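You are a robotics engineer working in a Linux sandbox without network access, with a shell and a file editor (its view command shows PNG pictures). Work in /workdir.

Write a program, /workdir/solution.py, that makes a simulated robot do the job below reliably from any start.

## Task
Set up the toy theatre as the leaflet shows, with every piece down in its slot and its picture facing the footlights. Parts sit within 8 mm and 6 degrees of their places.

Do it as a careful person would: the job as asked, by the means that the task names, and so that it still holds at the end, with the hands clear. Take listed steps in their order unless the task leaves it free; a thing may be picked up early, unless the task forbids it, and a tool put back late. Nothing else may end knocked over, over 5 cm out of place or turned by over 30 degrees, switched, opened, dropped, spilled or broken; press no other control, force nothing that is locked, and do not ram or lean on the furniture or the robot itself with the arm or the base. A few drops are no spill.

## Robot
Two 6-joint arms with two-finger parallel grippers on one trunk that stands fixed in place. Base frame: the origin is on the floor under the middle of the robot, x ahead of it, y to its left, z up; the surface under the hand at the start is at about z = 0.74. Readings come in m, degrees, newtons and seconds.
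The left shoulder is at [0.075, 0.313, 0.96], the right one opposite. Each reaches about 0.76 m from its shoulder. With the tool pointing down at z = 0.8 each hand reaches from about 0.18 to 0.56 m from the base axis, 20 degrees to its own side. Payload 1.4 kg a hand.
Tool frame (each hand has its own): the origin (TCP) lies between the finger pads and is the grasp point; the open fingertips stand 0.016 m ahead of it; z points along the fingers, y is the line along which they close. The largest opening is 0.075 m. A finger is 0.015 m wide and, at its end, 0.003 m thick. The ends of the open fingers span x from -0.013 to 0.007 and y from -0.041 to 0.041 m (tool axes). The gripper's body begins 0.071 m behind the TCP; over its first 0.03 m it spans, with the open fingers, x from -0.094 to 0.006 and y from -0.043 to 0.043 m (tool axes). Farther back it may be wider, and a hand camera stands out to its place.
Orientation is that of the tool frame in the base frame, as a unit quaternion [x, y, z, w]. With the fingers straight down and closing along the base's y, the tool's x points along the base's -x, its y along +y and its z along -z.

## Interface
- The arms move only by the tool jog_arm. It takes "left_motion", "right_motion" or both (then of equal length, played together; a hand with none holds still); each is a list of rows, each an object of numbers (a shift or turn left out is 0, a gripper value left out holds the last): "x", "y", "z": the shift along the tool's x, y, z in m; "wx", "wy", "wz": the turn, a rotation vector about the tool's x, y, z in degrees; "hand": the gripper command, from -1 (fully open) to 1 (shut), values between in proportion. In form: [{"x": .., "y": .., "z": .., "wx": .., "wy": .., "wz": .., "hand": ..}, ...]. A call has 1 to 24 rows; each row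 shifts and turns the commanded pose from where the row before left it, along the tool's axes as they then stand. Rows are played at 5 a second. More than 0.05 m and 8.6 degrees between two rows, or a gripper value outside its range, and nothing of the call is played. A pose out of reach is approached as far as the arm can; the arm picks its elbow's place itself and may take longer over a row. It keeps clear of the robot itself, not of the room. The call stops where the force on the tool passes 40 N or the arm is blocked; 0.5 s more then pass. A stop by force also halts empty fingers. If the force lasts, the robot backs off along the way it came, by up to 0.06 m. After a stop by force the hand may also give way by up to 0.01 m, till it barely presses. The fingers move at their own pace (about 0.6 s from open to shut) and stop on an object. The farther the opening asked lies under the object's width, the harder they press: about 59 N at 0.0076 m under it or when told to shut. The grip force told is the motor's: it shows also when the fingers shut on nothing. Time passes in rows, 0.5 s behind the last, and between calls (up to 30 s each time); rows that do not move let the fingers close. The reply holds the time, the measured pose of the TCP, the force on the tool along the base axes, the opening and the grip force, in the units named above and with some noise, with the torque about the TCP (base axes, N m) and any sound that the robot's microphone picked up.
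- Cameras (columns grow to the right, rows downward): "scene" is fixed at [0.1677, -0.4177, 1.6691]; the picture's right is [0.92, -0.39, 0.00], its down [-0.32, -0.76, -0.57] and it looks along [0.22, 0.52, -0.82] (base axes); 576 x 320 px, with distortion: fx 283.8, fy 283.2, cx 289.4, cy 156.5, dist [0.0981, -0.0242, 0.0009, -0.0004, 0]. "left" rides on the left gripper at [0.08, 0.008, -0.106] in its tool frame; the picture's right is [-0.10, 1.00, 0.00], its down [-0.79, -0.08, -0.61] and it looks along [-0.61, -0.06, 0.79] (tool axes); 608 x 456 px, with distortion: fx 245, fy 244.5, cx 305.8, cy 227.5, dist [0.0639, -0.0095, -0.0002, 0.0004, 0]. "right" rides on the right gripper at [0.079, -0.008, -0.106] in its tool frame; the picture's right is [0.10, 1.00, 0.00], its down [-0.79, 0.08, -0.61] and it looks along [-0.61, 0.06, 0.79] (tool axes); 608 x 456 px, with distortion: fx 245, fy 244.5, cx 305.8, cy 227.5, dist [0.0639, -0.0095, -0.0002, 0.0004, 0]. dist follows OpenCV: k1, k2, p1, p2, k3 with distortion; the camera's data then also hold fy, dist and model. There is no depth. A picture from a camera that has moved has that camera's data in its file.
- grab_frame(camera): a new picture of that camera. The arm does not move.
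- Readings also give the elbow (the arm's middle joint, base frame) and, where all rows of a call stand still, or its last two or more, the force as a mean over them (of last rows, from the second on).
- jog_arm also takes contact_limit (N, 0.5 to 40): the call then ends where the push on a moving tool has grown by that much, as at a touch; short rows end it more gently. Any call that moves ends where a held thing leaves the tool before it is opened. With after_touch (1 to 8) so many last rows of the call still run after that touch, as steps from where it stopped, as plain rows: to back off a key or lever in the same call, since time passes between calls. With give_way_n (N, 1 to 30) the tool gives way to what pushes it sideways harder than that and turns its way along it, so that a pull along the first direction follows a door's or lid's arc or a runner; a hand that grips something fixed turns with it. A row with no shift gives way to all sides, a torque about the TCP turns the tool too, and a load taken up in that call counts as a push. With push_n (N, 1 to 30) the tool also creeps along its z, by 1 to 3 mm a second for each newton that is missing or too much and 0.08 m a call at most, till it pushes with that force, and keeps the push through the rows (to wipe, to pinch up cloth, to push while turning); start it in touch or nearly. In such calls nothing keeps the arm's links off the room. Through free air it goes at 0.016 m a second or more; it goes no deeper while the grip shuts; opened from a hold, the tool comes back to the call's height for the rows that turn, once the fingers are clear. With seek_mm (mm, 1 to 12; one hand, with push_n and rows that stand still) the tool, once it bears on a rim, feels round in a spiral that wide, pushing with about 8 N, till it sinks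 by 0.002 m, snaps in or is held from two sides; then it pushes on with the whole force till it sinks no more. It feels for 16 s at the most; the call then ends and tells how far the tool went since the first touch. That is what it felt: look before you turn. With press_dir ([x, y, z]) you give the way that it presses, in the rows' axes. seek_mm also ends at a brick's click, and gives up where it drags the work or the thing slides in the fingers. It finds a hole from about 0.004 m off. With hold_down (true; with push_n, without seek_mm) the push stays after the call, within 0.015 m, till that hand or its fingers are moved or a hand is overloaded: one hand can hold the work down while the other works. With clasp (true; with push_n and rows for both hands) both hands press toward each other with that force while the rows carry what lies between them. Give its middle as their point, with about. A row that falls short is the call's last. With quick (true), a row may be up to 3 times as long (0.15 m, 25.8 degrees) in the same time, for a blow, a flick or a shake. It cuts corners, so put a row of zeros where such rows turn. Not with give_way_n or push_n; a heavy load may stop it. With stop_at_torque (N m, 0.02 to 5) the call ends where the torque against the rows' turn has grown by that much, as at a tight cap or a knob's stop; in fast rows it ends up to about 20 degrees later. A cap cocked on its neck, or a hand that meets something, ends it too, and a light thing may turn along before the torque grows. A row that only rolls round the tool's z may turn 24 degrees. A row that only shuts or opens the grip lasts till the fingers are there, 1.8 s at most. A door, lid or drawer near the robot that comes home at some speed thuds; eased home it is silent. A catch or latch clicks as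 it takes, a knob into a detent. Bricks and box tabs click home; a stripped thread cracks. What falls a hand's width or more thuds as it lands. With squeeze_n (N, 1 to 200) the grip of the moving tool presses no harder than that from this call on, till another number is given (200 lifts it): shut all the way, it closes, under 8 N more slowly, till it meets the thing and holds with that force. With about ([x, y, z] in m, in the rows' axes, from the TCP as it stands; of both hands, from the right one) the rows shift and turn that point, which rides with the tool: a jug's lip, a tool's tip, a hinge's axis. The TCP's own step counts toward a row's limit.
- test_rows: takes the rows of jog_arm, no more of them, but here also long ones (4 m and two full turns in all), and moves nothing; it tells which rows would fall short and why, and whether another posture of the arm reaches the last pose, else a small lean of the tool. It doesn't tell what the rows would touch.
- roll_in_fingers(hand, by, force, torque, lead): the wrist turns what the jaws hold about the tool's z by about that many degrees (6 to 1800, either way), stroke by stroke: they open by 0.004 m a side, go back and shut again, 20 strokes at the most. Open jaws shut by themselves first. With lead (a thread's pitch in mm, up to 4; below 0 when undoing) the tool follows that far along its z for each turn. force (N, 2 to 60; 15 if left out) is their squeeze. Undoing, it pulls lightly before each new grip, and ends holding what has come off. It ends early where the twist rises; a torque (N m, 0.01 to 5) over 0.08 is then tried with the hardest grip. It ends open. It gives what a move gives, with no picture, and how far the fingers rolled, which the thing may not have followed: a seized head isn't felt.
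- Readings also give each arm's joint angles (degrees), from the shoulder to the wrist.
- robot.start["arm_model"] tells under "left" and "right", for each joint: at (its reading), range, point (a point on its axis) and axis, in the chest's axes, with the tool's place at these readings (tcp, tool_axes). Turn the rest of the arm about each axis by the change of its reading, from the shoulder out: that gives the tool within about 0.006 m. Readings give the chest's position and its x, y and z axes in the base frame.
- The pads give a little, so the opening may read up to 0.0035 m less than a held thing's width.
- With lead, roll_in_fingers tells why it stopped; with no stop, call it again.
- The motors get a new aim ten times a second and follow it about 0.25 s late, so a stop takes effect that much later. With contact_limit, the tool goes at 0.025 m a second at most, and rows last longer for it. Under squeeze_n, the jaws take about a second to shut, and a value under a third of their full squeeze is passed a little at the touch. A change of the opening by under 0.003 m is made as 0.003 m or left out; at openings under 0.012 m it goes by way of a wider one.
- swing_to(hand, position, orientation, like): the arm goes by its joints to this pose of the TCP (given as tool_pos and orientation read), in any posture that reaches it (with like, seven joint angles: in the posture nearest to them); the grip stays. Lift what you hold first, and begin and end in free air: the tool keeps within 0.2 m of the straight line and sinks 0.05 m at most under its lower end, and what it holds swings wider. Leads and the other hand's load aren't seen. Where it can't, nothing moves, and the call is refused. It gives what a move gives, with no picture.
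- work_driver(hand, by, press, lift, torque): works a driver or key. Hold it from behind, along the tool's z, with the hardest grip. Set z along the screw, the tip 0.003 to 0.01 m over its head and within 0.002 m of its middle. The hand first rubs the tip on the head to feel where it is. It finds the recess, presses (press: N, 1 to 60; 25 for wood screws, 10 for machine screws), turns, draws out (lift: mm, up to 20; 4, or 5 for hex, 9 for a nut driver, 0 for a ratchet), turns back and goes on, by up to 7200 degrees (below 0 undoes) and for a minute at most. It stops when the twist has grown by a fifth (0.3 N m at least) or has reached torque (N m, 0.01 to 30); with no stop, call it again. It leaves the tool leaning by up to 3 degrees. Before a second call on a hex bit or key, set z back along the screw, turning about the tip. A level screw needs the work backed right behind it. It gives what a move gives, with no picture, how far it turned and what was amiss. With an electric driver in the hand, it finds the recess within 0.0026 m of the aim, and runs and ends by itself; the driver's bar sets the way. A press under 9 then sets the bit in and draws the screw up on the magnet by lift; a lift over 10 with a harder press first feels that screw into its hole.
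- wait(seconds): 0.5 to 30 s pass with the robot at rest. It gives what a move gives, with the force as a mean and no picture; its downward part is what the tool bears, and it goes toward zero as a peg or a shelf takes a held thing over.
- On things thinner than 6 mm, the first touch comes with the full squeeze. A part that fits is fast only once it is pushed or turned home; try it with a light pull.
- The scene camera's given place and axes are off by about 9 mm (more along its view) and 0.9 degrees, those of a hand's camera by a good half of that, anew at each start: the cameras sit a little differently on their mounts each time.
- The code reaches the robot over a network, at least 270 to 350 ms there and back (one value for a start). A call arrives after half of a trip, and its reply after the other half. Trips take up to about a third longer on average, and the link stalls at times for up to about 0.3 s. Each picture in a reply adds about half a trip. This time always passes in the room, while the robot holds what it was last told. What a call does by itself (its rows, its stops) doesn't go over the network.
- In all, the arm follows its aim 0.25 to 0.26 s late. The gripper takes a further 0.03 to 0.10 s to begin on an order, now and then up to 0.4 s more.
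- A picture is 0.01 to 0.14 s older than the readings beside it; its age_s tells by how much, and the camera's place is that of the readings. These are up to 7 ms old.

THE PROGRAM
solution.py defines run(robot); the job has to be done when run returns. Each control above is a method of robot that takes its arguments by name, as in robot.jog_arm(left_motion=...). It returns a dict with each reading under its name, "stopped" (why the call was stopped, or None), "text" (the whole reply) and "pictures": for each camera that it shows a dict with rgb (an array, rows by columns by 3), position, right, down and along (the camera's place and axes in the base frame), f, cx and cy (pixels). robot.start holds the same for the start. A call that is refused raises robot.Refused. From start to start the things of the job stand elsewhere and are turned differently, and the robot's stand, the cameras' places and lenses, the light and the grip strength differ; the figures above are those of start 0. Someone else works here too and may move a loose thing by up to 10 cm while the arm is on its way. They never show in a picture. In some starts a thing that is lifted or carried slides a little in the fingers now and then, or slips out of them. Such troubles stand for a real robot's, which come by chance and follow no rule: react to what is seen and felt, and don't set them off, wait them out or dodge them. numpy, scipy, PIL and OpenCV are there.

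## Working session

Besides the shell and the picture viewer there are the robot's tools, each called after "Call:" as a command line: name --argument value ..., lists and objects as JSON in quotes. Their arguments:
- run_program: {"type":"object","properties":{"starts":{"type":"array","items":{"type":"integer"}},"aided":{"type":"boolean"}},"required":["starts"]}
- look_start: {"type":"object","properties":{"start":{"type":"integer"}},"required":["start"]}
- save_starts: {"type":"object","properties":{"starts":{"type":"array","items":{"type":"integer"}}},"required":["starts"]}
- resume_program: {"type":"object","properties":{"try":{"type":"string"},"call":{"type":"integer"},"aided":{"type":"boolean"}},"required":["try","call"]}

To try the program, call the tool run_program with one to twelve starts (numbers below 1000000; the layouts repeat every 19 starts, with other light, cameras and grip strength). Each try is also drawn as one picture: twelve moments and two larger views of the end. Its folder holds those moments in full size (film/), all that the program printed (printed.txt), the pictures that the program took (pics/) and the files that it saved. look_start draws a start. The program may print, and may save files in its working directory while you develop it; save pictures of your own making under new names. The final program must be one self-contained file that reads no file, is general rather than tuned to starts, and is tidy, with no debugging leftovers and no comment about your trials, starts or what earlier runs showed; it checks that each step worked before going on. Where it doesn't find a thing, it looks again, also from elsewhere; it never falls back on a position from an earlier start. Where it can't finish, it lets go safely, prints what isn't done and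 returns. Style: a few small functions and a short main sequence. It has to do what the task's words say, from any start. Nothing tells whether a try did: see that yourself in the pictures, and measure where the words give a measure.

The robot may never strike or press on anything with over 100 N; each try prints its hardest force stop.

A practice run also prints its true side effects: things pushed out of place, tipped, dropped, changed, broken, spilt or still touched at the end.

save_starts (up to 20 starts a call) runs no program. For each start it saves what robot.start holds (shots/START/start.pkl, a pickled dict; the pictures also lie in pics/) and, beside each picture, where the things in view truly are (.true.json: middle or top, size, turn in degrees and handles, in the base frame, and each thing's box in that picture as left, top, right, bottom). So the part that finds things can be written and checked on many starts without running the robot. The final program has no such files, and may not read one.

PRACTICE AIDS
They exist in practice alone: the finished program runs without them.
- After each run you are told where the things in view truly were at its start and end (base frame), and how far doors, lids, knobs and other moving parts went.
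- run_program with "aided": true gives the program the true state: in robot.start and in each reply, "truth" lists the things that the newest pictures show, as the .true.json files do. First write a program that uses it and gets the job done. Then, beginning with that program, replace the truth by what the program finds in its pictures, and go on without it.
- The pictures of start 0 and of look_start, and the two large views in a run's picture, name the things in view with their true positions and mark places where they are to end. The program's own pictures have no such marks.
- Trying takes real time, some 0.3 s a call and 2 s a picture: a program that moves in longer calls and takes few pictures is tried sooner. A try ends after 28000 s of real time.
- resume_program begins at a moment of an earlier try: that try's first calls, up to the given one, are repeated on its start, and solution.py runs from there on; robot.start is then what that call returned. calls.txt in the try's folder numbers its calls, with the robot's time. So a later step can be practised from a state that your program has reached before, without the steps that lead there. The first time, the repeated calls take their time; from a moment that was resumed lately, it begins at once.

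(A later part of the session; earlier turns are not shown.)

```bash
cd /workdir && cat src/30_scene* src/40_vision*
```

```text
# ---------------------------------------------------------------- what is known, and how well
# One Kalman filter holds the errors of the arms, of the cameras' mounts and of every thing's pose.

class Frame:
    """A pose relative to a parent frame. Its six errors are part of the scene's state."""

    def __init__(self, scene, parent, local, deviation, shape=None, name=None):
        self.scene, self.parent, self.local, self.shape, self.name = scene, parent, local, shape, name
        self.part = scene.add(self, deviation)

    def pose(self):
        error = self.scene.error[self.part]
        own = self.local @ rigid(error[:3], error[3:])
        return own if self.parent is None else self.parent.pose() @ own

    def twists(self):
        """How the frame moves (twist in base axes) with each of the scene's errors."""
        out = np.zeros((6, len(self.scene.error))) if self.parent is None else self.parent.twists()
        out[:, self.part] = adjoint(self.pose())
        return out

    def absorb(self, error):
        self.local = self.local @ rigid(error[:3], error[3:])

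    def doubt(self, deviation, axes=None):
        """Adds doubt along and about the frame's own axes, or those of another pose."""
        root = (np.eye(6) if axes is None else adjoint(inverse(self.pose()) @ axes)) * deviation
        self.scene.covariance[self.part, self.part] += root @ root.T

    def may_have_slid(self, shift_mm, turn_deg):
        """Adds doubt about where the frame is on the table, and how it is turned."""
        self.doubt(spread([shift_mm, shift_mm, 0], [0, 0, turn_deg]), rigid(self.pose()[:3, 3]))

    def put(self, parent, local, deviation):
        """Forgets the old pose and takes a new one."""
        self.parent, self.local = parent, local
        self.scene.covariance[self.part] = self.scene.covariance[:, self.part] = 0
        self.doubt(deviation)

    def hang_on(self, parent):
        """Keeps the pose, and what is known about it, under a new parent."""
        pose, twists = self.pose(), self.twists()
        change = np.eye(len(self.scene.error))
        change[self.part] = adjoint(inverse(pose)) @ (twists - (parent.twists() if parent else 0))
        self.scene.covariance = change @ self.scene.covariance @ change.T
        self.parent, self.local = parent, inverse(parent.pose()) @ pose if parent else pose


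class Linkage:
    """The true pose of a tool. The arm's foot and joints stand off their readings by fixed amounts and by some play."""
    OFFSET = np.array([0.6, 0.7, 0.7, 2.5, 1.5, 2.5]) * DEG
    PLAY = np.array([0.15, 0.15, 0.15, 0.25, 0.2, 0.2]) * DEG

    def __init__(self, scene, side, q):
        self.scene, self.side, self.q = scene, side, q
        self.foot = Frame(scene, None, np.eye(4), spread(np.array([14, 10, 4]), 0.2))
        self.part = scene.add(self, np.r_[self.OFFSET, self.PLAY])
        self.errors = np.zeros(12)
        scene.know(carried_twists(self.twists(), self.pose()[:3, 3]), np.zeros(3), 4 * MM)

    def offsets(self):
        errors = self.errors + self.scene.error[self.part]
        return errors[:6] + errors[6:]

    def pose(self):
        return self.foot.pose() @ tool_pose(self.side, self.q + self.offsets())

    def twists(self):
        _, points, axes = arm_geometry(self.side, self.q + self.offsets())
        out = self.foot.twists()
        out[:, self.part] = np.tile(np.c_[np.cross(points, axes), axes].T, 2)
        return out

    def absorb(self, error):
        self.errors = self.errors + error

    def went_to(self, q):
        """The farther a joint goes, the less of its former play remains."""
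        way = np.abs(q - self.q)
        kept = np.exp(-(way + 0.3 * way.max()) / (8 * DEG))
        fade = np.ones(len(self.scene.error))
        play = slice(self.part.start + 6, self.part.stop)
        fade[play] = kept
        self.scene.covariance *= np.outer(fade, fade)
        self.scene.covariance[play, play] += np.diag(self.PLAY ** 2 * (1 - kept ** 2))
        self.errors[6:] *= kept
        self.q = q


class Scene:
    """All frames, and their joint uncertainty. `error` is a correction that is being tried and isn't absorbed yet."""

    def __init__(self):
        self.frames, self.things = [], {}
        self.error, self.covariance = np.zeros(0), np.zeros((0, 0))

    def add(self, frame, deviation):
        first = len(self.error)
        self.frames.append(frame)
        self.error = np.r_[self.error, 0 * deviation]
        self.covariance = np.pad(self.covariance, (0, len(deviation)))
        self.covariance[first:, first:] = np.diag(deviation ** 2)
        return slice(first, len(self.error))

    def place(self, name, shape, parent, local, deviation):
        if name in self.things:
            self.things[name].put(parent, local, deviation)
        else:
            self.things[name] = Frame(self, parent, local, deviation, shape, name)
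        return self.things[name]

    def state(self):
        return [(frame, frame.parent, frame.local) for frame in self.things.values()], len(self.frames), self.covariance.copy()

    def restore(self, state):
        """Takes back what was placed since the state was noted."""
        places, count, self.covariance = state
        self.things.clear()
        for frame, parent, local in places:
            self.things[frame.name], frame.parent, frame.local = frame, parent, local
        self.frames, self.error = self.frames[:count], np.zeros(len(self.covariance))

    def with_riders(self, thing):
        return [thing] + [other for other in self.things.values() if other.parent is thing]

    def solve(self, slopes, misses, weights):
        """The correction that fits these measurements, taken at the present one, and the covariance that goes with it."""
        weighted = slopes.T * weights
        covariance = np.linalg.solve(np.eye(len(self.error)) + self.covariance @ (weighted @ slopes), self.covariance)
        return covariance @ (weighted @ (misses + slopes @ self.error)), (covariance + covariance.T) / 2

    def accept(self, error, covariance):
        for frame in self.frames:
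            frame.absorb(error[frame.part])
        self.error, self.covariance = 0 * error, covariance

    def know(self, slopes, misses, deviation):
        self.accept(*self.solve(slopes, misses, np.ones(len(misses)) / deviation ** 2))

    def cast(self, eye, rays):
        """What rays (base axes) meet first: the multiple of each ray, and the ink there."""
        depth = (TABLE_Z - eye[2]) / np.minimum(rays[:, 2], -1e-6)
        ink = np.where(np.abs(eye[0] + depth * rays[:, 0] - 0.5) < 0.42, INK['table'], INK['unknown'])
        for shape, pose in [(thing.shape, thing.pose()) for thing in self.things.values()] + [STAND]:
            back = inverse(pose)
            its_depth, its_ink = shape.hit(carried(back, eye), rays @ back[:3, :3].T)
            ink = np.where(its_depth < depth, its_ink, ink)
            depth = np.minimum(its_depth, depth)
        return depth, ink


# ---------------------------------------------------------------- matching drawings to pictures

TONES = np.array([[0.2, 0.2, 0.2], [1, -1, 0], [0.4, 0.4, -0.8]], np.float32)
PROFILE = np.arange(-3.5, 4)
SHARP_STEP = np.array([-0.5, -0.2, 0.45, 0.7, 0.45, -0.2, -0.5])
DIRECTIONS = 12


def tones(rgb):
    """Lightness, redness and yellowness, whose steps don't depend on exposure or colour cast."""
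    return np.log(np.maximum(rgb, 0) + 25) @ TONES.T


def pick(image, spots):
    """Interpolated values at an array of (column, row) spots."""
    spots = spots.astype(np.float32).reshape(len(spots), -1, 2)
    return cv2.remap(image, spots[..., 0], spots[..., 1], cv2.INTER_LINEAR, borderMode=cv2.BORDER_REPLICATE)


class View:
    """An undistorted picture, with the frame of the camera that took it."""

    def __init__(self, picture, frame):
        self.frame, self.maps, self.shares = frame, {}, {}
        self.focal, self.centre = np.array([picture['f'], picture['fy']]), np.array([picture['cx'], picture['cy']])
        lens = np.array([[picture['f'], 0, picture['cx']], [0, picture['fy'], picture['cy']], [0, 0, 1]])
        self.size = np.array(picture['rgb'].shape[1::-1])
        across, down = cv2.initUndistortRectifyMap(lens, np.array(picture['dist'], float), None, lens, tuple(self.size), cv2.CV_32FC1)
        self.rgb = cv2.remap(np.float32(picture['rgb']), across, down, cv2.INTER_CUBIC)
        self.tones = tones(self.rgb)
        self.clear = np.uint8((across > 4) & (across < self.size[0] - 5) & (down > 4) & (down < self.size[1] - 5))
        self.clear[[0, -1]] = self.clear[:, [0, -1]] = 0

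    def project(self, points):
        """Spots of points given in the camera's axes."""
        return points[..., :2] / np.maximum(points[..., 2:], 0.01) * self.focal + self.centre

    def rays(self, spots):
        flat = (spots.reshape(-1, 2) - self.centre) / self.focal
        return np.c_[flat, np.ones(len(flat))] @ self.frame.pose()[:3, :3].T

    def cells(self, spots):
        cells = np.clip(spots + 0.5, 0, self.size - 1).astype(np.int32)
        return cells[..., 1] * self.size[0] + cells[..., 0]

    def shows(self, spots):
        return self.clear.ravel()[self.cells(spots)] > 0

    def cover(self, centres, radii):
        """Leaves out the parts of the picture that lie behind these balls."""
        local = carried(inverse(self.frame.pose()), centres)
        for spot, point, radius in zip(self.project(local), local, radii):
            if point[2] > radius:
                reach = self.focal[0] * radius * norm(point) / point[2] ** 2
                cv2.circle(self.clear, tuple(int(x) for x in spot), int(reach + 3), 0, -1)

    def cover_fingers(self, gap):
        """Leaves out the camera's own fingers and gripper."""
        back = inverse(self.frame.local)
        roots = np.array([(-0.09, gap / 2, -0.072), (0.007, gap / 2 + 0.026, -0.06), (0.007, gap / 2 + 0.026, -0.072)])
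        body = np.array([(x, y, z) for x in (-0.09, 0.007) for y in (-0.066, 0.066) for z in (-0.06, -0.1)])
        one, other = finger_outlines(gap)
        for part in (np.vstack([one, roots]), np.vstack([other, roots * [1, -1, 1]]), body):
            hull = cv2.convexHull(np.int32(self.project(carried(back, part))))
            cv2.fillPoly(self.clear, [hull], 0)
            cv2.polylines(self.clear, [hull], True, 0, 9)

    def accept(self, fit):
        """Learns from a fit, and notes how well each thing in it matched. The first thing stands for them all."""
        self.frame.scene.accept(fit.error, fit.covariance)
        for i, thing in enumerate(fit.edges.things):
            weights = fit.edges.weights * (fit.edges.owner == i)
            if weights.sum() > 8:
                self.shares[thing] = np.average(fit.good, weights=weights)
        self.shares[fit.edges.things[0]] = fit.share

    def steps_near(self, reach):
        """For each direction and tone, and for steps in any tone, the strongest step of that kind within some pixels."""
        if reach not in self.maps:
            soft = cv2.GaussianBlur(self.tones, (0, 0), 0.8)
            across, down = (cv2.Sobel(soft, cv2.CV_32F, *order, scale=1 / 8) * self.clear[..., None] for order in ((1, 0), (0, 1)))
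            size = across ** 2 + down ** 2 + 1e-9
            disc = cv2.getStructuringElement(cv2.MORPH_ELLIPSE, (2 * reach + 1,) * 2)
            maps = []
            for angle in np.arange(DIRECTIONS) * 2 * np.pi / DIRECTIONS:
                step = across * np.float32(np.cos(angle)) + down * np.float32(np.sin(angle))
                step *= step ** 2 / size > 0.8
                kinds = np.uint8(np.clip(np.dstack([step, cv2.transform(np.abs(step), np.ones((1, 3)))]) * 1000, 0, 255))
                maps.append(np.moveaxis(cv2.dilate(kinds, disc), -1, 0).reshape(4, -1))
            self.maps[reach] = np.array(maps).ravel()
        return self.maps[reach]


class Edges:
    """Points on the edges of some things that a view should show, with the steps in tone expected across them.

    Between bare wood and metal the light decides the step. Such edges are `plain`: any sharp step will do for them.
    """

    def __init__(self, view, things, spacing=3.0):
        self.view, self.things, self.scene = view, things, view.frame.scene
        lines = [thing.shape.edges((inverse(thing.pose()) @ view.frame.pose())[:3, 3]) for thing in things]
        self.owner = np.concatenate([np.full(len(points), i) for i, (points, _) in enumerate(lines)])
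        self.own_points, ways = (np.vstack(x) for x in zip(*lines))
        points = self.points()
        self.spots = view.project(points)
        course = view.project(self.points(ways * 0.001)) - self.spots
        self.normals = unit(course[:, ::-1] * [1, -1])
        self.steps, self.plain, self.weights = np.zeros((len(points), 7, 3)), np.zeros(len(points), bool), np.zeros(len(points))
        seen = (points[:, 2] > 0.03) & view.shows(self.spots)
        self.keep(seen & (np.diff(np.floor(np.cumsum(norm(course) * seen) / spacing), prepend=0) > 0))
        if len(self.owner):
            self.expect()

    def __len__(self):
        return len(self.owner)

    def keep(self, chosen):
        for name in ('owner', 'own_points', 'spots', 'normals', 'steps', 'plain', 'weights'):
            setattr(self, name, getattr(self, name)[chosen])

    def points(self, shift=0):
        """The points in the camera's axes, as things stand now."""
        back = inverse(self.view.frame.pose())
        poses = np.array([back @ thing.pose() for thing in self.things])[self.owner]
        return np.einsum('nij,nj->ni', poses[:, :3, :3], self.own_points + shift) + poses[:, :3, 3]

    def inks(self):
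        """The inks across each edge, and whether the edge itself is in plain sight."""
        rays = self.view.rays(self.spots[:, None] + PROFILE[:, None] * self.normals[:, None])
        depth, ink = (x.reshape(len(self), -1) for x in self.scene.cast(self.view.frame.pose()[:3, 3], rays))
        own = self.points()[:, 2]
        return ink, (depth[:, 3:5].max(1) > own * 0.985) & (depth[:, 3:5].min(1) > own * 0.95)

    def expect(self):
        ink, in_sight = self.inks()
        blur = np.exp(-0.5 * (PROFILE[:, None] - PROFILE) ** 2)
        colours = np.einsum('ab,nbc->nac', blur / blur.sum(1, keepdims=True), PALETTE[ink])
        self.steps = np.diff(tones(colours), axis=1) * np.exp(-np.arange(-3, 4) ** 2 / 10)[:, None]
        self.plain = np.isin(ink, UNPAINTED).all(1) | (ink == INK['unknown']).any(1)
        self.weights = np.where(self.plain, 0.5, np.clip(norm(self.steps[:, 3]) / 0.12, 0, 1) ** 2)
        self.keep(in_sight & (ink[:, 3] != ink[:, 4]) & (self.weights > 0.06))

    def drift(self):
        """How each point moves in the camera's axes, and its spot in the picture, with the scene's errors."""
        camera, points = self.view.frame.pose(), self.points()
        against = self.view.frame.twists()
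        twists = np.array([adjoint(inverse(camera)) @ (thing.twists() - against) for thing in self.things])[self.owner]
        moves = twists[:, :3] + np.cross(twists[:, 3:], points[:, :, None], axis=1)
        slopes = moves[:, :2] - (points[:, :2] / points[:, 2:])[..., None] * moves[:, 2:]
        return moves, slopes * (self.view.focal / points[:, 2:])[..., None]

    def match(self, reach):
        """For each point: how far along its normal the expected step lies in the picture, and whether it was found."""
        spots = self.view.project(self.points())
        offsets = np.arange(-reach - 4.5, reach + 5)
        line = spots[:, None] + offsets[:, None] * self.normals[:, None]
        aside = self.normals[:, None, ::-1] * [1, -1]
        steps = np.diff(sum(pick(self.view.tones, line + k * aside) for k in (-1, 0, 1)) / 3, axis=1)
        windows = np.lib.stride_tricks.sliding_window_view(steps, 7, axis=1)
        size = (self.steps ** 2).sum((1, 2))[:, None] + 1e-12
        gain = np.einsum('nsct,ntc->ns', windows, self.steps) / size
        likeness = gain / np.sqrt((windows ** 2 @ np.exp(-np.arange(-3, 4) ** 2 / 5)).sum(2) / size + 0.08)
        sharp = norm(windows[self.plain] @ SHARP_STEP)
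        gain[self.plain], likeness[self.plain] = sharp, sharp / (sharp + 0.012)
        before, at, after = gain[:, :-2], gain[:, 1:-1], gain[:, 2:]
        shifts = np.arange(-reach, reach + 1)
        merit = np.where((at >= before) & (at >= after) & (at < 4), likeness[:, 1:-1], 0)
        best = np.arange(len(self)), np.argmax(merit - 0.25 * np.abs(shifts) / reach, 1)
        fine = 0.5 * (after - before)[best] / np.maximum((2 * at - before - after)[best], 1e-6)
        return shifts[best[1]] + np.clip(fine, -1, 1), merit[best] > 0.68


class FingerEdges(Edges):
    """The outline of a camera's own open fingers."""

    def inks(self):
        return np.tile(np.where(PROFILE > 0, INK['pine'], INK['finger']), (len(self), 1)), np.ones(len(self), bool)


def hunt(edges, tries=1500, count=1):
    """Corrections, among those that the uncertainty allows, under which the edges fall near steps of their kind."""
    scene, view = edges.scene, edges.view
    few = RNG.permutation(len(edges))[:160]
    points, steps = edges.points()[few], np.c_[edges.steps[few, 3] * ~edges.plain[few, None], 0.09 * edges.plain[few]]
    moves, slopes = (x[few] for x in edges.drift())
    sizes, ways = np.linalg.eigh(scene.covariance)
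    root = ways * np.sqrt(np.maximum(sizes, 0))
    _, pixels, modes = np.linalg.svd(slopes.reshape(-1, len(root)) @ root / np.sqrt(len(few)), full_matrices=False)
    modes, pixels = root @ modes[pixels > 0.7].T, pixels[pixels > 0.7]
    if not len(pixels) or pixels[0] < 1.2:
        return [0 * scene.error]
    moves = np.float32(moves @ modes).reshape(-1, len(pixels)).T
    heading = np.arctan2(edges.normals[few, 1], edges.normals[few, 0])[:, None] + np.pi * (steps < 0)
    layers = (np.round(heading * DIRECTIONS / (2 * np.pi)).astype(np.int32) % DIRECTIONS * 4 + np.arange(4)) * view.clear.size
    enough = np.float32(np.minimum(450 * np.abs(steps), 150) + 1)
    weights = np.float32(steps ** 2 / (steps ** 2).sum(1, keepdims=True) / enough)
    guesses = RNG.standard_normal((tries, len(pixels)))
    for reach in [r for r in (7, 7, 4, 4, 2, 2) if r < 1.7 * pixels[0] or r == 2]:
        cells = view.cells(view.project(np.float32(points) + (np.float32(guesses) @ moves).reshape(len(guesses), -1, 3)))
        found = (np.minimum(view.steps_near(reach)[cells[..., None] + layers], enough) * weights).sum(2)
        scores = ((found - 0.35) * view.clear.ravel()[cells]) @ edges.weights[few] / edges.weights[few].sum() - 0.003 * (guesses ** 2).sum(1)
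        ranked = guesses[np.argsort(-scores)]
        best = ranked[:40]
        guesses = np.vstack([best, np.repeat(best, 20, 0) + RNG.standard_normal((800, len(pixels))) * np.minimum(0.6, 0.6 * reach / pixels)])
    chosen = []
    for guess in ranked[:200]:
        if len(chosen) < count and all(norm((guess - other) * pixels) > 8 for other in chosen):
            chosen.append(guess)
    return [modes @ guess for guess in chosen]


def refine(view, things, start, kind=Edges):
    """Fits things to a view from a trial correction on. Tells how many of their edge points then match; absorbs nothing."""
    scene = view.frame.scene
    scene.error, fit = start, None
    for reaches in ((5, 3), (3, 2, 2)):
        edges = kind(view, things)
        if len(edges) < 12:
            fit = None
            break
        for reach in reaches:
            shifts, found = edges.match(reach)
            slopes = np.einsum('na,nas->ns', edges.normals, edges.drift()[1])
            noise = 1 + edges.plain + (0.7 * MM * view.focal[0] / edges.points()[:, 2]) ** 2
            error = scene.error
            for _ in range(3):
                left = shifts - slopes @ (error - scene.error)
                error, covariance = scene.solve(slopes, shifts, found / noise / (1 + (left / (0.45 * reach)) ** 2) ** 2)
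            scene.error = error
        fit = SimpleNamespace(error=error, covariance=covariance, edges=edges, good=found & (np.abs(left) < 0.7 + 0.3 * np.sqrt(noise)))
        fit.share, fit.merit = np.average(fit.good, weights=edges.weights), (fit.good - 0.35) @ edges.weights
    scene.error = 0 * start
    return fit


def best_fit(view, things, tries=1500, count=1, kind=Edges):
    edges = kind(view, things)
    if len(edges) < 12:
        return None
    fits = [refine(view, things, start, kind) for start in hunt(edges, tries, count)]
    return max((fit for fit in fits if fit), key=lambda fit: fit.merit, default=None)
```

```bash
cd /workdir && cat src/50_motion* src/60_paths*
```

```text
# ---------------------------------------------------------------- moving an arm

AJAR = 0.017
BACK_OFF = rigid((0, 0, -0.035))


class Trouble(Exception):
    """A step didn't go as planned."""


class Servo:
    """Each joint rests short of its command by a bias and a friction band; both are learnt from move to move."""

    def __init__(self):
        self.values = np.c_[np.zeros(6), [0.3, 0.8, 0.4, 0.3, 0.4, 0.5]] * DEG
        self.covariance = np.tile(np.diag([0.4, 0.12]) ** 2, (6, 1, 1)) * DEG ** 2

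    def lead(self, ways):
        return self.values[:, 0] + self.values[:, 1] * ways

    def doubt(self, deviation):
        self.covariance[:, 0, 0] += deviation ** 2

    def learn(self, ways, short):
        slopes = np.c_[np.ones(6), ways]
        gain = np.einsum('jab,jb->ja', self.covariance, slopes)
        total = (gain * slopes).sum(1) + (0.15 * DEG + 0.5 * (1 - np.abs(ways)) * self.values[:, 1]) ** 2
        self.values = self.values + gain * ((short - self.lead(ways)) / total)[:, None]
        self.covariance = self.covariance - gain[:, :, None] * gain[:, None] / total[:, None, None]


class Arm:
    def __init__(self, robot, scene, side):
        self.robot, self.scene, self.side = robot, scene, side
        self.link = Linkage(scene, side, read_posture(side, robot.start))
        self.camera = Frame(scene, self.link, camera_mount(side), spread(np.array([3, 3, 8]), 0.3))
        self.servo, self.aim = Servo(), self.link.q
        self.reading, self.load, self.calibrated = robot.start, None, False

    @property
    def q(self):
        return self.link.q

    @property
    def gap(self):
        return self.reading[self.side + '_finger_gap']

    def pose(self, q=None):
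        """True tool poses at read postures."""
        return self.link.foot.pose() @ tool_pose(self.side, (self.q if q is None else q) + self.link.offsets())

    def reach(self, poses):
        """Read postures for true tool poses."""
        return joint_angles(self.side, inverse(self.link.foot.pose()) @ poses) - self.link.offsets()

    def room(self, q):
        return np.minimum(joint_room(q), joint_room(q + self.link.offsets()))

    def balls(self, q=None, gap=None):
        centres, radii = arm_balls(self.side, (self.q if q is None else q) + self.link.offsets(), self.gap if gap is None else gap)
        return carried(self.link.foot.pose(), centres), radii

    def jog(self, rows, may_stop=False, **options):
        try:
            self.reading = self.robot.jog_arm(**{self.side + '_motion': rows}, **options)
        except self.robot.Refused as refusal:
            raise Trouble(f'a move was refused: {refusal}')
        self.link.went_to(read_posture(self.side, self.reading))
        if self.reading['stopped'] or 'out of reach' in self.reading['text']:
            self.lose_aim()
            if not may_stop:
                raise Trouble(f'the {self.side} arm was stopped: {self.reading["stopped"] or "out of reach"}')

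    def lose_aim(self):
        self.aim = self.q
        self.servo.doubt(0.5 * DEG)

    def follow(self, postures, free=True, **options):
        """Goes through the postures, one a row. Joints are led by what their friction holds back."""
        postures = np.vstack([self.q, postures])
        ways, aims = np.zeros(6), [self.aim]
        for before, after in zip(postures, postures[1:]):
            ways = np.clip(ways + (after - before) / (0.1 * DEG), -1, 1)
            aims.append(np.clip(after + self.servo.lead(ways), JOINT_LOW + 0.3 * DEG, JOINT_HIGH - 0.3 * DEG))
        rows = [row for a, b in zip(aims, aims[1:]) for row in self.rows(a, b)]
        for first in range(0, len(rows), 24):
            self.jog(rows[first:first + 24], **options)
        self.aim = aims[-1]
        if free:
            self.servo.doubt(0.02 * DEG + 0.006 * np.abs(postures[-1] - postures[0]).max())
            self.servo.learn(ways, self.aim - self.q)

    def rows(self, a, b):
        step = twist_between(tool_pose(self.side, a), tool_pose(self.side, b))
        if norm(step[:3]) > 0.049 or norm(step[3:]) > 8.4 * DEG:
            return self.rows(a, (a + b) / 2) + self.rows((a + b) / 2, b)
        return [dict(zip(('x', 'y', 'z', 'wx', 'wy', 'wz'), map(float, [*step[:3], *step[3:] / DEG])))]

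    def line(self, goals, step=0.008, **options):
        """Takes the tool in straight lines through true poses."""
        poses = [self.pose()]
        for goal in np.reshape(goals, (-1, 4, 4)):
            start, way = poses[-1], twist_between(poses[-1], goal)
            count = int(max(norm(way[:3]), 0.15 * norm(way[3:])) / step) + 1
            poses += [start @ rigid(way[:3] * t, way[3:] * t) for t in np.arange(1, count + 1) / count]
        postures = self.reach(np.array(poses[1:]))
        if joint_room(postures).min() < min(-1 * DEG, joint_room(self.q)):
            raise Trouble(f'a short move is beyond the {self.side} arm')
        self.follow(postures, **options)

    def set_gap(self, gap):
        self.jog([{'hand': float(1 - 2 * min(gap / OPEN, 1))}])

    def release(self):
        """Opens the fingers, and draws them back if the arm has room for that."""
        self.load = None
        self.set_gap(self.gap + MM + AJAR)
        self.servo.doubt(0.15 * DEG)
        if self.room(self.reach(self.pose() @ BACK_OFF)) > 0:
            self.line(self.pose() @ BACK_OFF, 0.006)


# ---------------------------------------------------------------- free ways

MARGIN = 0.025
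BOUNDS = np.array([[-0.2, -0.64, TABLE_Z], [0.85, 0.8, 2]])


def shifted(poses, shift):
    out = np.array(poses)
    out[..., :3, 3] += shift
    return out


class NoWay(Trouble):
    """No free way was found."""


def gap_between(balls, other_balls):
    return (cdist(balls[0].reshape(-1, 3), other_balls[0]) - balls[1][:, None] - other_balls[1]).min()


class Space:
    """How far an arm, with what it holds, stays from everything else."""

    def __init__(self, arm, other=None, gap=None, without=None, also=None):
        """`also` is a second posture of the other arm to keep clear of. A thing that is left out isn't carried either."""
        self.arm, self.gap, self.extra, self.others = arm, arm.gap if gap is None else gap, None, None
        if arm.load and arm.load is not without:
            points, radii = arm.load.shape.balls()
            self.extra = carried(arm.load.local, points), radii
        self.solids = [(thing.shape, thing.pose()) for thing in arm.scene.things.values() if thing not in (without, arm.load)] + [STAND, POLE]
        if other:
            centres, radii = Space(other).balls(np.array([other.q] if also is None else [other.q, also]))
            self.others = centres.reshape(-1, 3), np.tile(radii, len(centres))
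            self.screen = other.balls(other.q if also is None else also)

    def balls(self, q):
        centres, radii = self.arm.balls(q, self.gap)
        if self.extra is None:
            return centres, radii
        poses = self.arm.pose(q)
        held = self.extra[0] @ np.swapaxes(poses[:, :3, :3], 1, 2) + poses[:, None, :3, 3]
        return np.concatenate([centres, held], 1), np.r_[radii, self.extra[1]]

    def gaps(self, q, cap=MARGIN * 1.6):
        """For each posture and ball, its distance from the nearest obstacle, up to a cap."""
        centres, radii = self.balls(np.atleast_2d(q))
        points, sizes = centres.reshape(-1, 3), np.tile(radii, len(centres))
        gaps = np.minimum(np.minimum(points - BOUNDS[0], BOUNDS[1] - points).min(1) - sizes, cap)
        for shape, pose in self.solids:
            local = (points - pose[:3, 3]) @ pose[:3, :3]
            near = np.flatnonzero(np.maximum(shape.low - local, local - shape.high).max(1) < sizes + cap)
            gaps[near] = np.minimum(gaps[near], shape.distance(local[near]) - sizes[near])
        if self.others is not None:
            near = np.flatnonzero(np.maximum(self.others[0].min(0) - points, points - self.others[0].max(0)).max(1) < sizes + cap + 0.05)
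            gaps[near] = np.minimum(gaps[near], (cdist(points[near], self.others[0]) - self.others[1]).min(1) - sizes[near])
        gaps = gaps.reshape(len(centres), -1)
        hand = len(hand_balls(0))
        tips = np.r_[np.arange(0, hand, 5), hand - 1, np.arange(hand + LINK_BALLS, len(radii), 2)]
        links = hand + np.arange(3, LINK_BALLS)
        own = norm(centres[:, tips, None] - centres[:, None, links]) - radii[links] - radii[tips, None]
        gaps[:, tips] = np.minimum(gaps[:, tips], own.min(2) + 0.01)
        return gaps

    def clearance(self, q):
        q = np.atleast_2d(q)
        return np.concatenate([self.gaps(q[i:i + 400]).min(1) for i in range(0, len(q), 400)] or [[]])


LEVERS = np.array([0.5, 0.5, 0.45, 0.35, 0.25, 0.2])


def between(a, b, step=0.012):
    count = int(norm((b - a) * LEVERS) / step) + 1
    return a + (b - a) * (np.arange(1, count + 1) / count)[:, None]


def way_out(space, q):
    """Small steps from a tight place into the open, always away from what is nearest."""
    arm, path = space.arm, [q]
    gaps = space.gaps(q)[0]
    for _ in range(45):
        if gaps.min() >= MARGIN:
            break
        shifts = 0.008 * unit(np.vstack([UP, -arm.pose(path[-1])[:3, 2], RNG.standard_normal((50, 3)) + 0.5 * UP]))
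        tries = np.vstack([arm.reach(shifted(np.tile(arm.pose(path[-1]), (len(shifts), 1, 1)), shifts)),
                           path[-1] + 0.01 * unit(RNG.standard_normal((30, 6))) / LEVERS])
        tries = tries[(arm.room(tries) > min(2 * DEG, arm.room(path[-1]))) & (norm((tries - path[-1]) * LEVERS) < 0.05)]
        if not len(tries):
            break
        options = space.gaps(tries)
        crowding = (np.maximum(1.4 * MARGIN - np.vstack([options, gaps]), 0) ** 3).sum(1)
        crowding[:-1][options.min(1) < gaps.min() - 0.5 * MM] = np.inf
        best = np.argmin(crowding)
        if best == len(tries):
            break
        path.append(tries[best])
        gaps = options[best]
    return path, gaps.min()


def connect(space, start, goal, margin, rounds=250):
    """Grows two random trees of postures until they meet."""
    def grow(tree, target):
        nearest = int(np.argmin(norm((np.array([q for q, _ in tree]) - target) * LEVERS)))
        steps = between(tree[nearest][0], target, 0.02)
        count = int(np.argmin(np.r_[(space.clearance(steps) >= margin) & (joint_room(steps) >= room), False]))
        for q in steps[:count][::-5][::-1]:
            tree.append((q, nearest))
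            nearest = len(tree) - 1
        return count == len(steps), nearest

    def trace(tree, index):
        return [] if index is None else trace(tree, tree[index][1]) + [tree[index][0]]

    trees, target = ([(start, None)], [(goal, None)]), start
    room = min(0, joint_room(start), joint_room(goal))
    for turn in range(rounds):
        one, other = trees[turn % 2], trees[1 - turn % 2]
        mine = grow(one, target)[1]
        met, theirs = grow(other, one[mine][0])
        if met:
            path = trace(one, mine) + trace(other, theirs)[::-1]
            return path[::-1] if turn % 2 else path
        middle = start + (goal - start) * RNG.uniform() + np.array([0, -15, -10, 0, 0, 0]) * DEG
        target = np.clip(middle + RNG.standard_normal(6) * RNG.uniform(8, 45) * DEG, JOINT_LOW + 5 * DEG, JOINT_HIGH - 5 * DEG)
    return None


def find_path(space, start, goal):
    """Closely spaced postures from start to goal that keep as far from things as the two ends allow."""
    (leave, left), (arrive, arrived) = way_out(space, start), way_out(space, goal)
    for margin in (min(0.9 * MARGIN, left, arrived) - MM, min(0.5 * MARGIN, left, arrived) - 2 * MM):
        middle = connect(space, leave[-1], arrive[-1], max(margin, 3 * MM))
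        if middle:
            break
    else:
        raise NoWay(f'no free way for the {space.arm.side} arm')
    ends = [(q, clear - MM) for q, clear in zip((start, goal), space.clearance([start, goal]))]
    corners = leave + middle + arrive[::-1]
    path, at = [], 0
    while at < len(corners) - 1:
        for ahead in np.unique(np.geomspace(1, len(corners) - 1 - at, 12).round().astype(int))[::-1] + at:
            steps = between(corners[at], corners[ahead], 0.008)
            need = np.min([clear + 0.15 * norm((steps - q) * LEVERS) for q, clear in ends] + [np.full(len(steps), margin)], 0)
            if ahead == at + 1 or ((space.clearance(steps) >= need) & (joint_room(steps) >= min(0, joint_room(start)))).all():
                break
        path, at = path + list(steps), ahead


def travel(arm, other, goal):
    """Takes an arm to a posture by a free way, the more slowly the nearer it passes things."""
    space = Space(arm, other)
    path = find_path(space, arm.q, goal)
    pace = np.clip(1.2 * space.clearance(path), 0.012, 0.045)
    pace = np.min([np.roll(pace, k) for k in range(-3, 4)], 0)
    pace[-3:] = np.minimum(pace[-3:], 0.02)
    time = np.r_[0, np.cumsum(norm(np.diff(np.vstack([arm.q, path]), axis=0) * LEVERS) / pace)]
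    rows = np.linspace(0, time[-1], int(time[-1]) + 2)[1:]
    arm.follow(np.array([np.interp(rows, time, np.r_[arm.q[j], path[:, j]]) for j in range(6)]).T)
```

```bash
cd /workdir && cat src/70_looking* src/85_finding*
```

```text
# ---------------------------------------------------------------- looking

IN_SLOT = spread([0.5, 0.3, 0.3], [0.8, 0.3, 0.4])
LEVEL = spread(0.3, 0.05)
LIKELY = {'stage': (0.43, 0.05, np.arange(0, 360, 20)), 'left holder': (0.42, 0.39, np.arange(-130, -49, 20)),
          'right holder': (0.42, -0.3, np.arange(-130, -49, 20)), 'leaflet': (0.66, 0.03, [-105, -90, -75])}
BULB_HEIGHT = TABLE_Z + LAMP.PEG + LAMP.BULB
TABLE_SPOTS = np.array(list(product(np.arange(0.18, 0.72, 0.03), np.arange(-0.6, 0.65, 0.03), [BULB_HEIGHT - 0.01])))


def calibrate_mount(arm, view):
    """Finds where a hand's camera sits from where it sees the open fingers."""
    outlines = finger_outlines(arm.gap)
    lines = along_lines(np.vstack([x[:-1] for x in outlines]), np.vstack([x[1:] for x in outlines]), 0.7 * MM)
    fingers = SimpleNamespace(shape=SimpleNamespace(edges=lambda eye: lines), pose=arm.link.pose, twists=arm.link.twists)
    fit = best_fit(view, [fingers], count=3, kind=FingerEdges)
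    if fit and fit.share > 0.5:
        arm.scene.accept(fit.error, fit.covariance)
    return bool(fit and fit.share > 0.5)


def put_loose(scene, name, pose):
    """Puts a thing at a pose of its own. A holder that is new comes with its pieces."""
    new = name not in scene.things
    thing = scene.place(name, SHAPES[name], None, pose, LEVEL)
    for piece_name, piece in CUTOUTS.items():
        if new and piece.stock[0] == name:
            scene.place(piece_name, piece.shape, thing, standing(*piece.stock[1:]), IN_SLOT)
    return thing


def search(view, name, poses, shift_mm, turn_deg, least, tries=5000):
    """Searches a view for a loose thing around each of some poses. Keeps the result only if it is convincing."""
    scene = view.frame.scene
    before, best = scene.state(), None
    for pose in poses:
        thing = put_loose(scene, name, pose)
        thing.may_have_slid(shift_mm, turn_deg)
        fit = best_fit(view, scene.with_riders(thing), tries, count=2)
        if fit and (best is None or fit.merit > best[0].merit):
            best = fit, pose
    found = best is not None and best[0].share > 0.68 and best[0].merit > least
    if found:
        put_loose(scene, name, best[1])
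        view.accept(best[0])
    else:
        scene.restore(before)
    return found


def search_board(view, name):
    """Searches for a board around where it was last seen, or where such boards stand."""
    board = view.frame.scene.things.get(name)
    if board:
        (x, y, _), right = board.pose()[:3, 3], board.pose()[:3, 0]
        turns = np.arctan2(right[1], right[0]) / DEG + np.arange(-30, 31, 15)
    else:
        x, y, turns = LIKELY[name]
    return search(view, name, [board_pose(name, x, y, turn * DEG) for turn in turns], 65, 7, 22 if name == 'leaflet' else 36)


def on_level(eye, rays, z):
    return eye + rays * ((z - eye[2]) / np.minimum(rays[:, 2], -1e-6))[:, None]


def bulbs(view):
    """Small pale blobs that no known thing explains, the plainest first: their contrast and their place at a bulb's height."""
    scene, eye, found = view.frame.scene, view.frame.pose()[:3, 3], []
    pale = view.tones @ np.float32([0.25, -1, -0.35])
    ring = np.exp(np.arange(12) * np.pi / 6 * 1j).view(float).reshape(-1, 2)
    for radius in (2.2, 3.2, 4.7, 7, 10):
        core = cv2.GaussianBlur(pale, (0, 0), 0.4 * radius)
        blob = core - cv2.GaussianBlur(pale, (0, 0), 1.5 * radius)
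        spots = np.argwhere((blob > 0.06) & (blob == cv2.dilate(blob, np.ones((5, 5)))) & (view.clear > 0))[:, ::-1].astype(float)
        if len(spots):
            around = spots[:, None] + 2.1 * radius * ring
            contrast = pick(core, spots)[:, 0] - np.percentile(pick(core, around), 75, axis=1)
            places = on_level(eye, view.rays(spots), BULB_HEIGHT)
            size = view.focal[0] * LAMP.BULB_RADIUS / carried(inverse(view.frame.pose()), places)[:, 2].clip(0.01) / radius
            inks = scene.cast(eye, view.rays(np.concatenate([spots[:, None], around], 1)))[1].reshape(len(spots), -1)
            bare = (inks[:, 0] == INK['table']) & (np.mean(inks == INK['table'], 1) > 0.6) & view.shows(around).all(1)
            good = bare & (contrast > 0.13) & (size > 0.7) & (size < 1.55) & (np.abs(places[:, 1]) < 0.66)
            found += zip(contrast[good], places[good])
    return sorted(found, key=lambda pair: -pair[0])


def search_lamp(view, name, bulb):
    """Fits a footlight, standing or lying, to a bulb that a view shows."""
    eye = view.frame.pose()[:3, 3]
    lying = on_level(eye, (bulb - eye)[None], TABLE_Z + LAMP.RADIUS)[0]
    poses = [rigid(bulb, (np.pi / 2, 0, 0))] + [rigid(lying, (0, 0, turn * DEG)) for turn in range(0, 360, 20)]
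    return search(view, name, [pose @ rigid((0, -LAMP.BULB, 0)) for pose in poses], 1.5, 8, 6, 300)


def viewpoint(space, points, facings, distance):
    """A free posture from which a hand's camera sees the points well, from one of the ways they face; and the share it sees."""
    def worth(cameras):
        offsets = points - cameras[:, None, :3, 3]
        local = offsets @ cameras[:, :3, :3]
        flat = local[..., :2] / np.maximum(local[..., 2:], 0.001)
        inside = np.clip(8 * np.minimum(0.95 - np.abs(flat[..., 0]), 0.33 - np.abs(flat[..., 1] + 0.5)), 0, 1)
        square = (np.clip(-unit(offsets) @ unit(facings).T, 0, 0.75) / 0.75 * norm(facings)).max(-1)
        return inside * square * np.minimum(distance / norm(offsets), 1), offsets

    arm, facings, count = space.arm, np.atleast_2d(facings), 30000
    back = unit(facings[RNG.integers(len(facings), size=count)] + 0.7 * RNG.standard_normal((count, 3)) + 0.4 * UP)
    aims = points.mean(0) + (points[RNG.integers(len(points), size=count)] - points.mean(0)) * RNG.uniform(size=(count, 1))
    right = unit(np.cross(back, RNG.standard_normal((count, 3))))
    cameras = np.tile(np.eye(4), (count, 1, 1))
    cameras[:, :3] = np.stack([right, np.cross(right, back), -back, aims + back * distance * RNG.uniform(0.9, 2, (count, 1))], -1)
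    postures = np.vstack([arm.q, arm.reach(cameras @ rigid(turn=(-27 * DEG, 0, 0)) @ inverse(arm.camera.local))])
    postures = postures[arm.room(postures) > 6 * DEG][:2500]
    worths, offsets = worth(arm.pose(postures) @ arm.camera.local)
    effort = 1 - 0.12 * norm((postures - arm.q) * LEVERS)
    ranked = np.argsort(-worths.mean(1) * effort)[:900]
    free = (space.clearance(postures[ranked]) > 1.2 * MARGIN) & (space.balls(postures[ranked])[0][..., 2].min(1) > TABLE_Z + 0.07)
    best = 0, arm.q, np.zeros(len(points))
    for i in ranked[free][:50]:
        eye, rays = points[0] - offsets[i, 0], offsets[i]
        seen = worths[i] * (arm.scene.cast(eye, rays)[0] > 0.93) * ~behind_balls(eye, rays, *space.screen)
        best = max(best, (seen.mean() * effort[i], postures[i], seen), key=lambda option: option[0])
    return best[1:]


def behind_balls(eye, rays, centres, radii):
    along = np.clip(rays @ (centres - eye).T / (rays * rays).sum(1)[:, None], 0, 1)
    return (norm(eye + along[..., None] * rays[:, None] - centres) < radii).any(1)


class Workshop:
    """The robot, and all that is known of its surroundings."""

    def __init__(self, robot):
        self.robot, self.scene = robot, Scene()
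        self.things, self.lost, self.homes, self.bulbs, self.unseen = self.scene.things, set(BOARDS), {}, [], TABLE_SPOTS
        self.arms = {side: Arm(robot, self.scene, side) for side in SIDES}
        self.mast = Frame(self.scene, None, np.eye(4), np.zeros(6))
        self.overhead = Frame(self.scene, self.mast, np.eye(4), spread([5, 5, 10], 0.6))

    def other(self, arm):
        return next(other for other in self.arms.values() if other is not arm)

    def holding(self, thing):
        return next((arm for arm in self.arms.values() if arm.load is thing), None)

    def view(self, camera, picture=None):
        picture = picture or self.robot.grab_frame(camera=camera)['pictures'][camera]
        arm = self.arms.get(camera)
        if arm:
            arm.link.went_to(joint_angles(camera, camera_pose(picture) @ inverse(camera_mount(camera))))
            view = View(picture, arm.camera)
            arm.calibrated = arm.calibrated or (arm.load is None and calibrate_mount(arm, view))
            view.cover_fingers(arm.gap)
        else:
            self.mast.local = camera_pose(picture)
            view = View(picture, self.overhead)
        for other in self.arms.values():
            if other is not arm:
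                view.cover(*other.balls())
        return view

    def look(self, camera, picture=None):
        """Takes a picture and learns from it. The view that is returned tells how well each thing matched."""
        view = self.view(camera, picture)
        free = [thing for thing in self.things.values() if thing.parent is None]
        weights = [Edges(view, self.scene.with_riders(thing)).weights.sum() for thing in free]
        for weight, thing in sorted(zip(weights, free), key=lambda pair: (pair[1].name == 'leaflet', -pair[0])):
            if thing.name == 'leaflet':
                thing.doubt(spread(2, 0.4))
            if weight > 10 and thing.name not in self.lost and not self.match(view, thing) and thing.name in BOARDS:
                if weight > 70 and view.shares.get(thing, 1) < 0.45:
                    self.lost.add(thing.name)
        for name in BOARDS:
            if name in self.lost and search_board(view, name):
                self.found(self.things[name])
        for arm in self.arms.values():
            if arm.load and camera != 'scene' and (camera != arm.side or arm.load.shape is LAMP):
                self.match_load(view, arm)
        if any(name not in self.things for name in LAMPS):
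            self.bulbs += bulbs(view)
            self.unseen = self.unseen[~self.settles(view, self.unseen)]
        return view

    def settles(self, view, spots):
        """Which spots of the table a view shows closely enough to find a footlight, or lie under a board."""
        eye, local = view.frame.pose()[:3, 3], carried(inverse(view.frame.pose()), spots)
        shown = view.shows(view.project(local)) & (local[:, 2] > 0.05) & (local[:, 2] < 0.5) & (self.scene.cast(eye, spots - eye)[0] > 1)
        boards = [self.things[name] for name in BOARDS if name not in self.lost]
        return np.any([shown] + [board.shape.distance(carried(inverse(board.pose()), spots)) < 0.005 for board in boards], 0)

    def found(self, board):
        """A board's home is where it was first seen, or where someone else has put it since."""
        self.lost.remove(board.name)
        if board.name not in self.homes or norm(board.pose()[:3, 3] - self.homes[board.name][:3, 3]) > 0.05:
            self.homes[board.name] = board.pose()

    def lose(self, thing):
        if thing.name in BOARDS:
            self.lost.add(thing.name)
        else:
            del self.things[thing.name]
            self.bulbs, self.unseen = [(1, np.r_[thing.pose()[:2, 3], BULB_HEIGHT])], TABLE_SPOTS

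    def recover(self):
        """After trouble: a hand that is shut on nothing has lost its load."""
        for arm in self.arms.values():
            if arm.load:
                arm.jog([{}], may_stop=True)
                if arm.gap < 2 * MM:
                    self.lose(arm.load)
                    arm.load = None

    def match(self, view, thing, count=1):
        fit = best_fit(view, self.scene.with_riders(thing), count=count)
        if fit and fit.share > 0.6:
            view.accept(fit)
        elif fit:
            view.shares[thing] = fit.share
        return bool(fit and fit.share > 0.6)

    def match_load(self, view, arm):
        """Measures how a thing sits in a hand. It may have slid and turned between the fingers."""
        if Edges(view, [arm.load]).weights.sum() > (8 if arm.load.shape is LAMP else 25):
            for shift_mm, turn_deg in ((1, 1.2), (4, 6), (8, 18)):
                before = self.scene.state()
                arm.load.doubt(spread([shift_mm, 0.1, shift_mm], [0.15, turn_deg, 0.15]), arm.pose())
                if self.match(view, arm.load, count=3):
                    return
                self.scene.restore(before)

    def go(self, arm, q):
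        """Takes an arm to a posture. The other one, if it is in the way, makes room first."""
        other = self.other(arm)
        if not other.load and gap_between(Space(arm).balls(q[None]), other.balls()) < 1.2 * MARGIN:
            self.rest(other, q)
        try:
            travel(arm, other, q)
        except NoWay:
            if other.load:
                raise
            self.rest(other, q)
            travel(arm, other, q)

    def rest(self, arm, others_goal=None):
        """Parks an arm high up on its own side."""
        other = self.other(arm)
        space = Space(arm, other, also=others_goal)
        options = np.array([[SIDES[arm.side] * swing, lift, 100, 70, 0, 0] for lift in (-12, -25) for swing in (25, 45, 5, -20)]) * DEG
        travel(arm, other, options[np.argmax(np.minimum(space.clearance(options), 1.5 * MARGIN))])

    def watch(self, arm, points, facings=UP, distance=0.2, others_goal=None):
        """Takes a hand to where its camera sees some points, and looks."""
        q, _ = viewpoint(Space(arm, self.other(arm), also=others_goal), points, facings, distance)
        if np.abs(q - arm.q).max() > DEG:
            travel(arm, self.other(arm), q)
        return self.look(arm.side)


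# ---------------------------------------------------------------- finding things

AROUND = unit(np.array([(np.cos(turn), np.sin(turn), 1.1) for turn in np.arange(6) * np.pi / 3]))


def survey(shop):
    """Looks over the table with both hands. The turns of the wrists also show how the arms stand off their readings."""
    for arm in shop.arms.values():
        for swing, roll in SIDES[arm.side] * np.array([(-45, -60), (-10, -80), (15, 30)]):
            shop.go(arm, np.array([swing, -8, 95, 80, 0, roll]) * DEG)
            shop.look(arm.side)
        shop.rest(arm)


def find_boards(shop):
    """Makes sure that it is known where the stage and the holders stand."""
    for attempt in range(3):
        if shop.lost - {'leaflet'}:
            shop.look('scene')
        for arm in shop.arms.values():
            for name in sorted(shop.lost - {'leaflet'}):
                if arm.load is None and name in shop.lost:
                    last = shop.things[name].pose()[:2, 3] if name in shop.things else LIKELY[name][:2]
                    shop.watch(arm, np.r_[last, 0.8] + RNG.uniform(-0.15, 0.15, (20, 3)) * [1, 1, 0], AROUND[attempt * 2], 0.35)
    if shop.lost - {'leaflet'}:
        raise Trouble(f'not found: {", ".join(shop.lost)}')


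def free_arm_near(shop, point):
    return min((arm for arm in shop.arms.values() if arm.load is None), key=lambda arm: norm(shoulder(arm.side) - point))


def find_lamp(shop, name):
    """Takes a close look at whatever may be a bulb, and then at the parts of the table that no picture has shown."""
    for _ in range(14):
        known = [shop.things[other].pose()[:2, 3] for other in LAMPS if other in shop.things]
        shop.bulbs = [(contrast, place) for contrast, place in shop.bulbs if all(norm(place[:2] - other) > 0.04 for other in known)]
        contrast, place = max(shop.bulbs, key=lambda bulb: bulb[0], default=(0, None))
        if contrast > 0.25 or (contrast and len(shop.unseen) < 10):
            view = shop.watch(free_arm_near(shop, place), place + np.array([[0, 0, 0], [0, 0, -0.015]]), AROUND, 0.17)
            found = any(search_lamp(view, name, bulb) for _, bulb in bulbs(view) if norm(bulb - place) < 0.05)
            shop.bulbs = [bulb for bulb in shop.bulbs if norm(bulb[1] - place) > 0.03]
            if found:
                return
        else:
            if not len(shop.unseen):
                shop.unseen = TABLE_SPOTS
            distances = cdist(shop.unseen, shop.unseen)
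            distances = distances[np.argmax((distances < 0.12).sum(1))]
            spots, shop.unseen = shop.unseen[distances < 0.12], shop.unseen[distances > 0.04]
            shop.watch(free_arm_near(shop, spots[0]), spots, AROUND, 0.3)
    raise Trouble(f'the {name} was not found')


def examine(shop, arm, part, pose, others_goal=None):
    """Looks closely at a part that is, or will be, at a pose; at its picture if that can be seen."""
    normal = pose[:3, 2]
    facings = unit(AROUND - 0.4 * UP) if part.is_lamp else np.array([normal, -0.6 * normal])
    return shop.watch(arm, carried(pose, part.points[::1 + len(part.points) // 40]), facings, 0.15 + 0.3 * norm(part.shape.high), others_goal)


def confirm(shop, view, thing):
    """Goes on only if a view shows a thing where it is thought to be. If not, it counts as lost."""
    root = thing.parent if isinstance(thing.parent, Frame) else thing
    if shop.holding(root):
        if view.shares.get(root, 1) < 0.6:
            raise Trouble(f'the {root.name} is not seen in the hand')
    elif (view if root in view.shares else shop.look('scene')).shares.get(root, 0) < 0.6:
        shop.lose(root)
        raise Trouble(f'the {root.name} is not seen where it was')
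```

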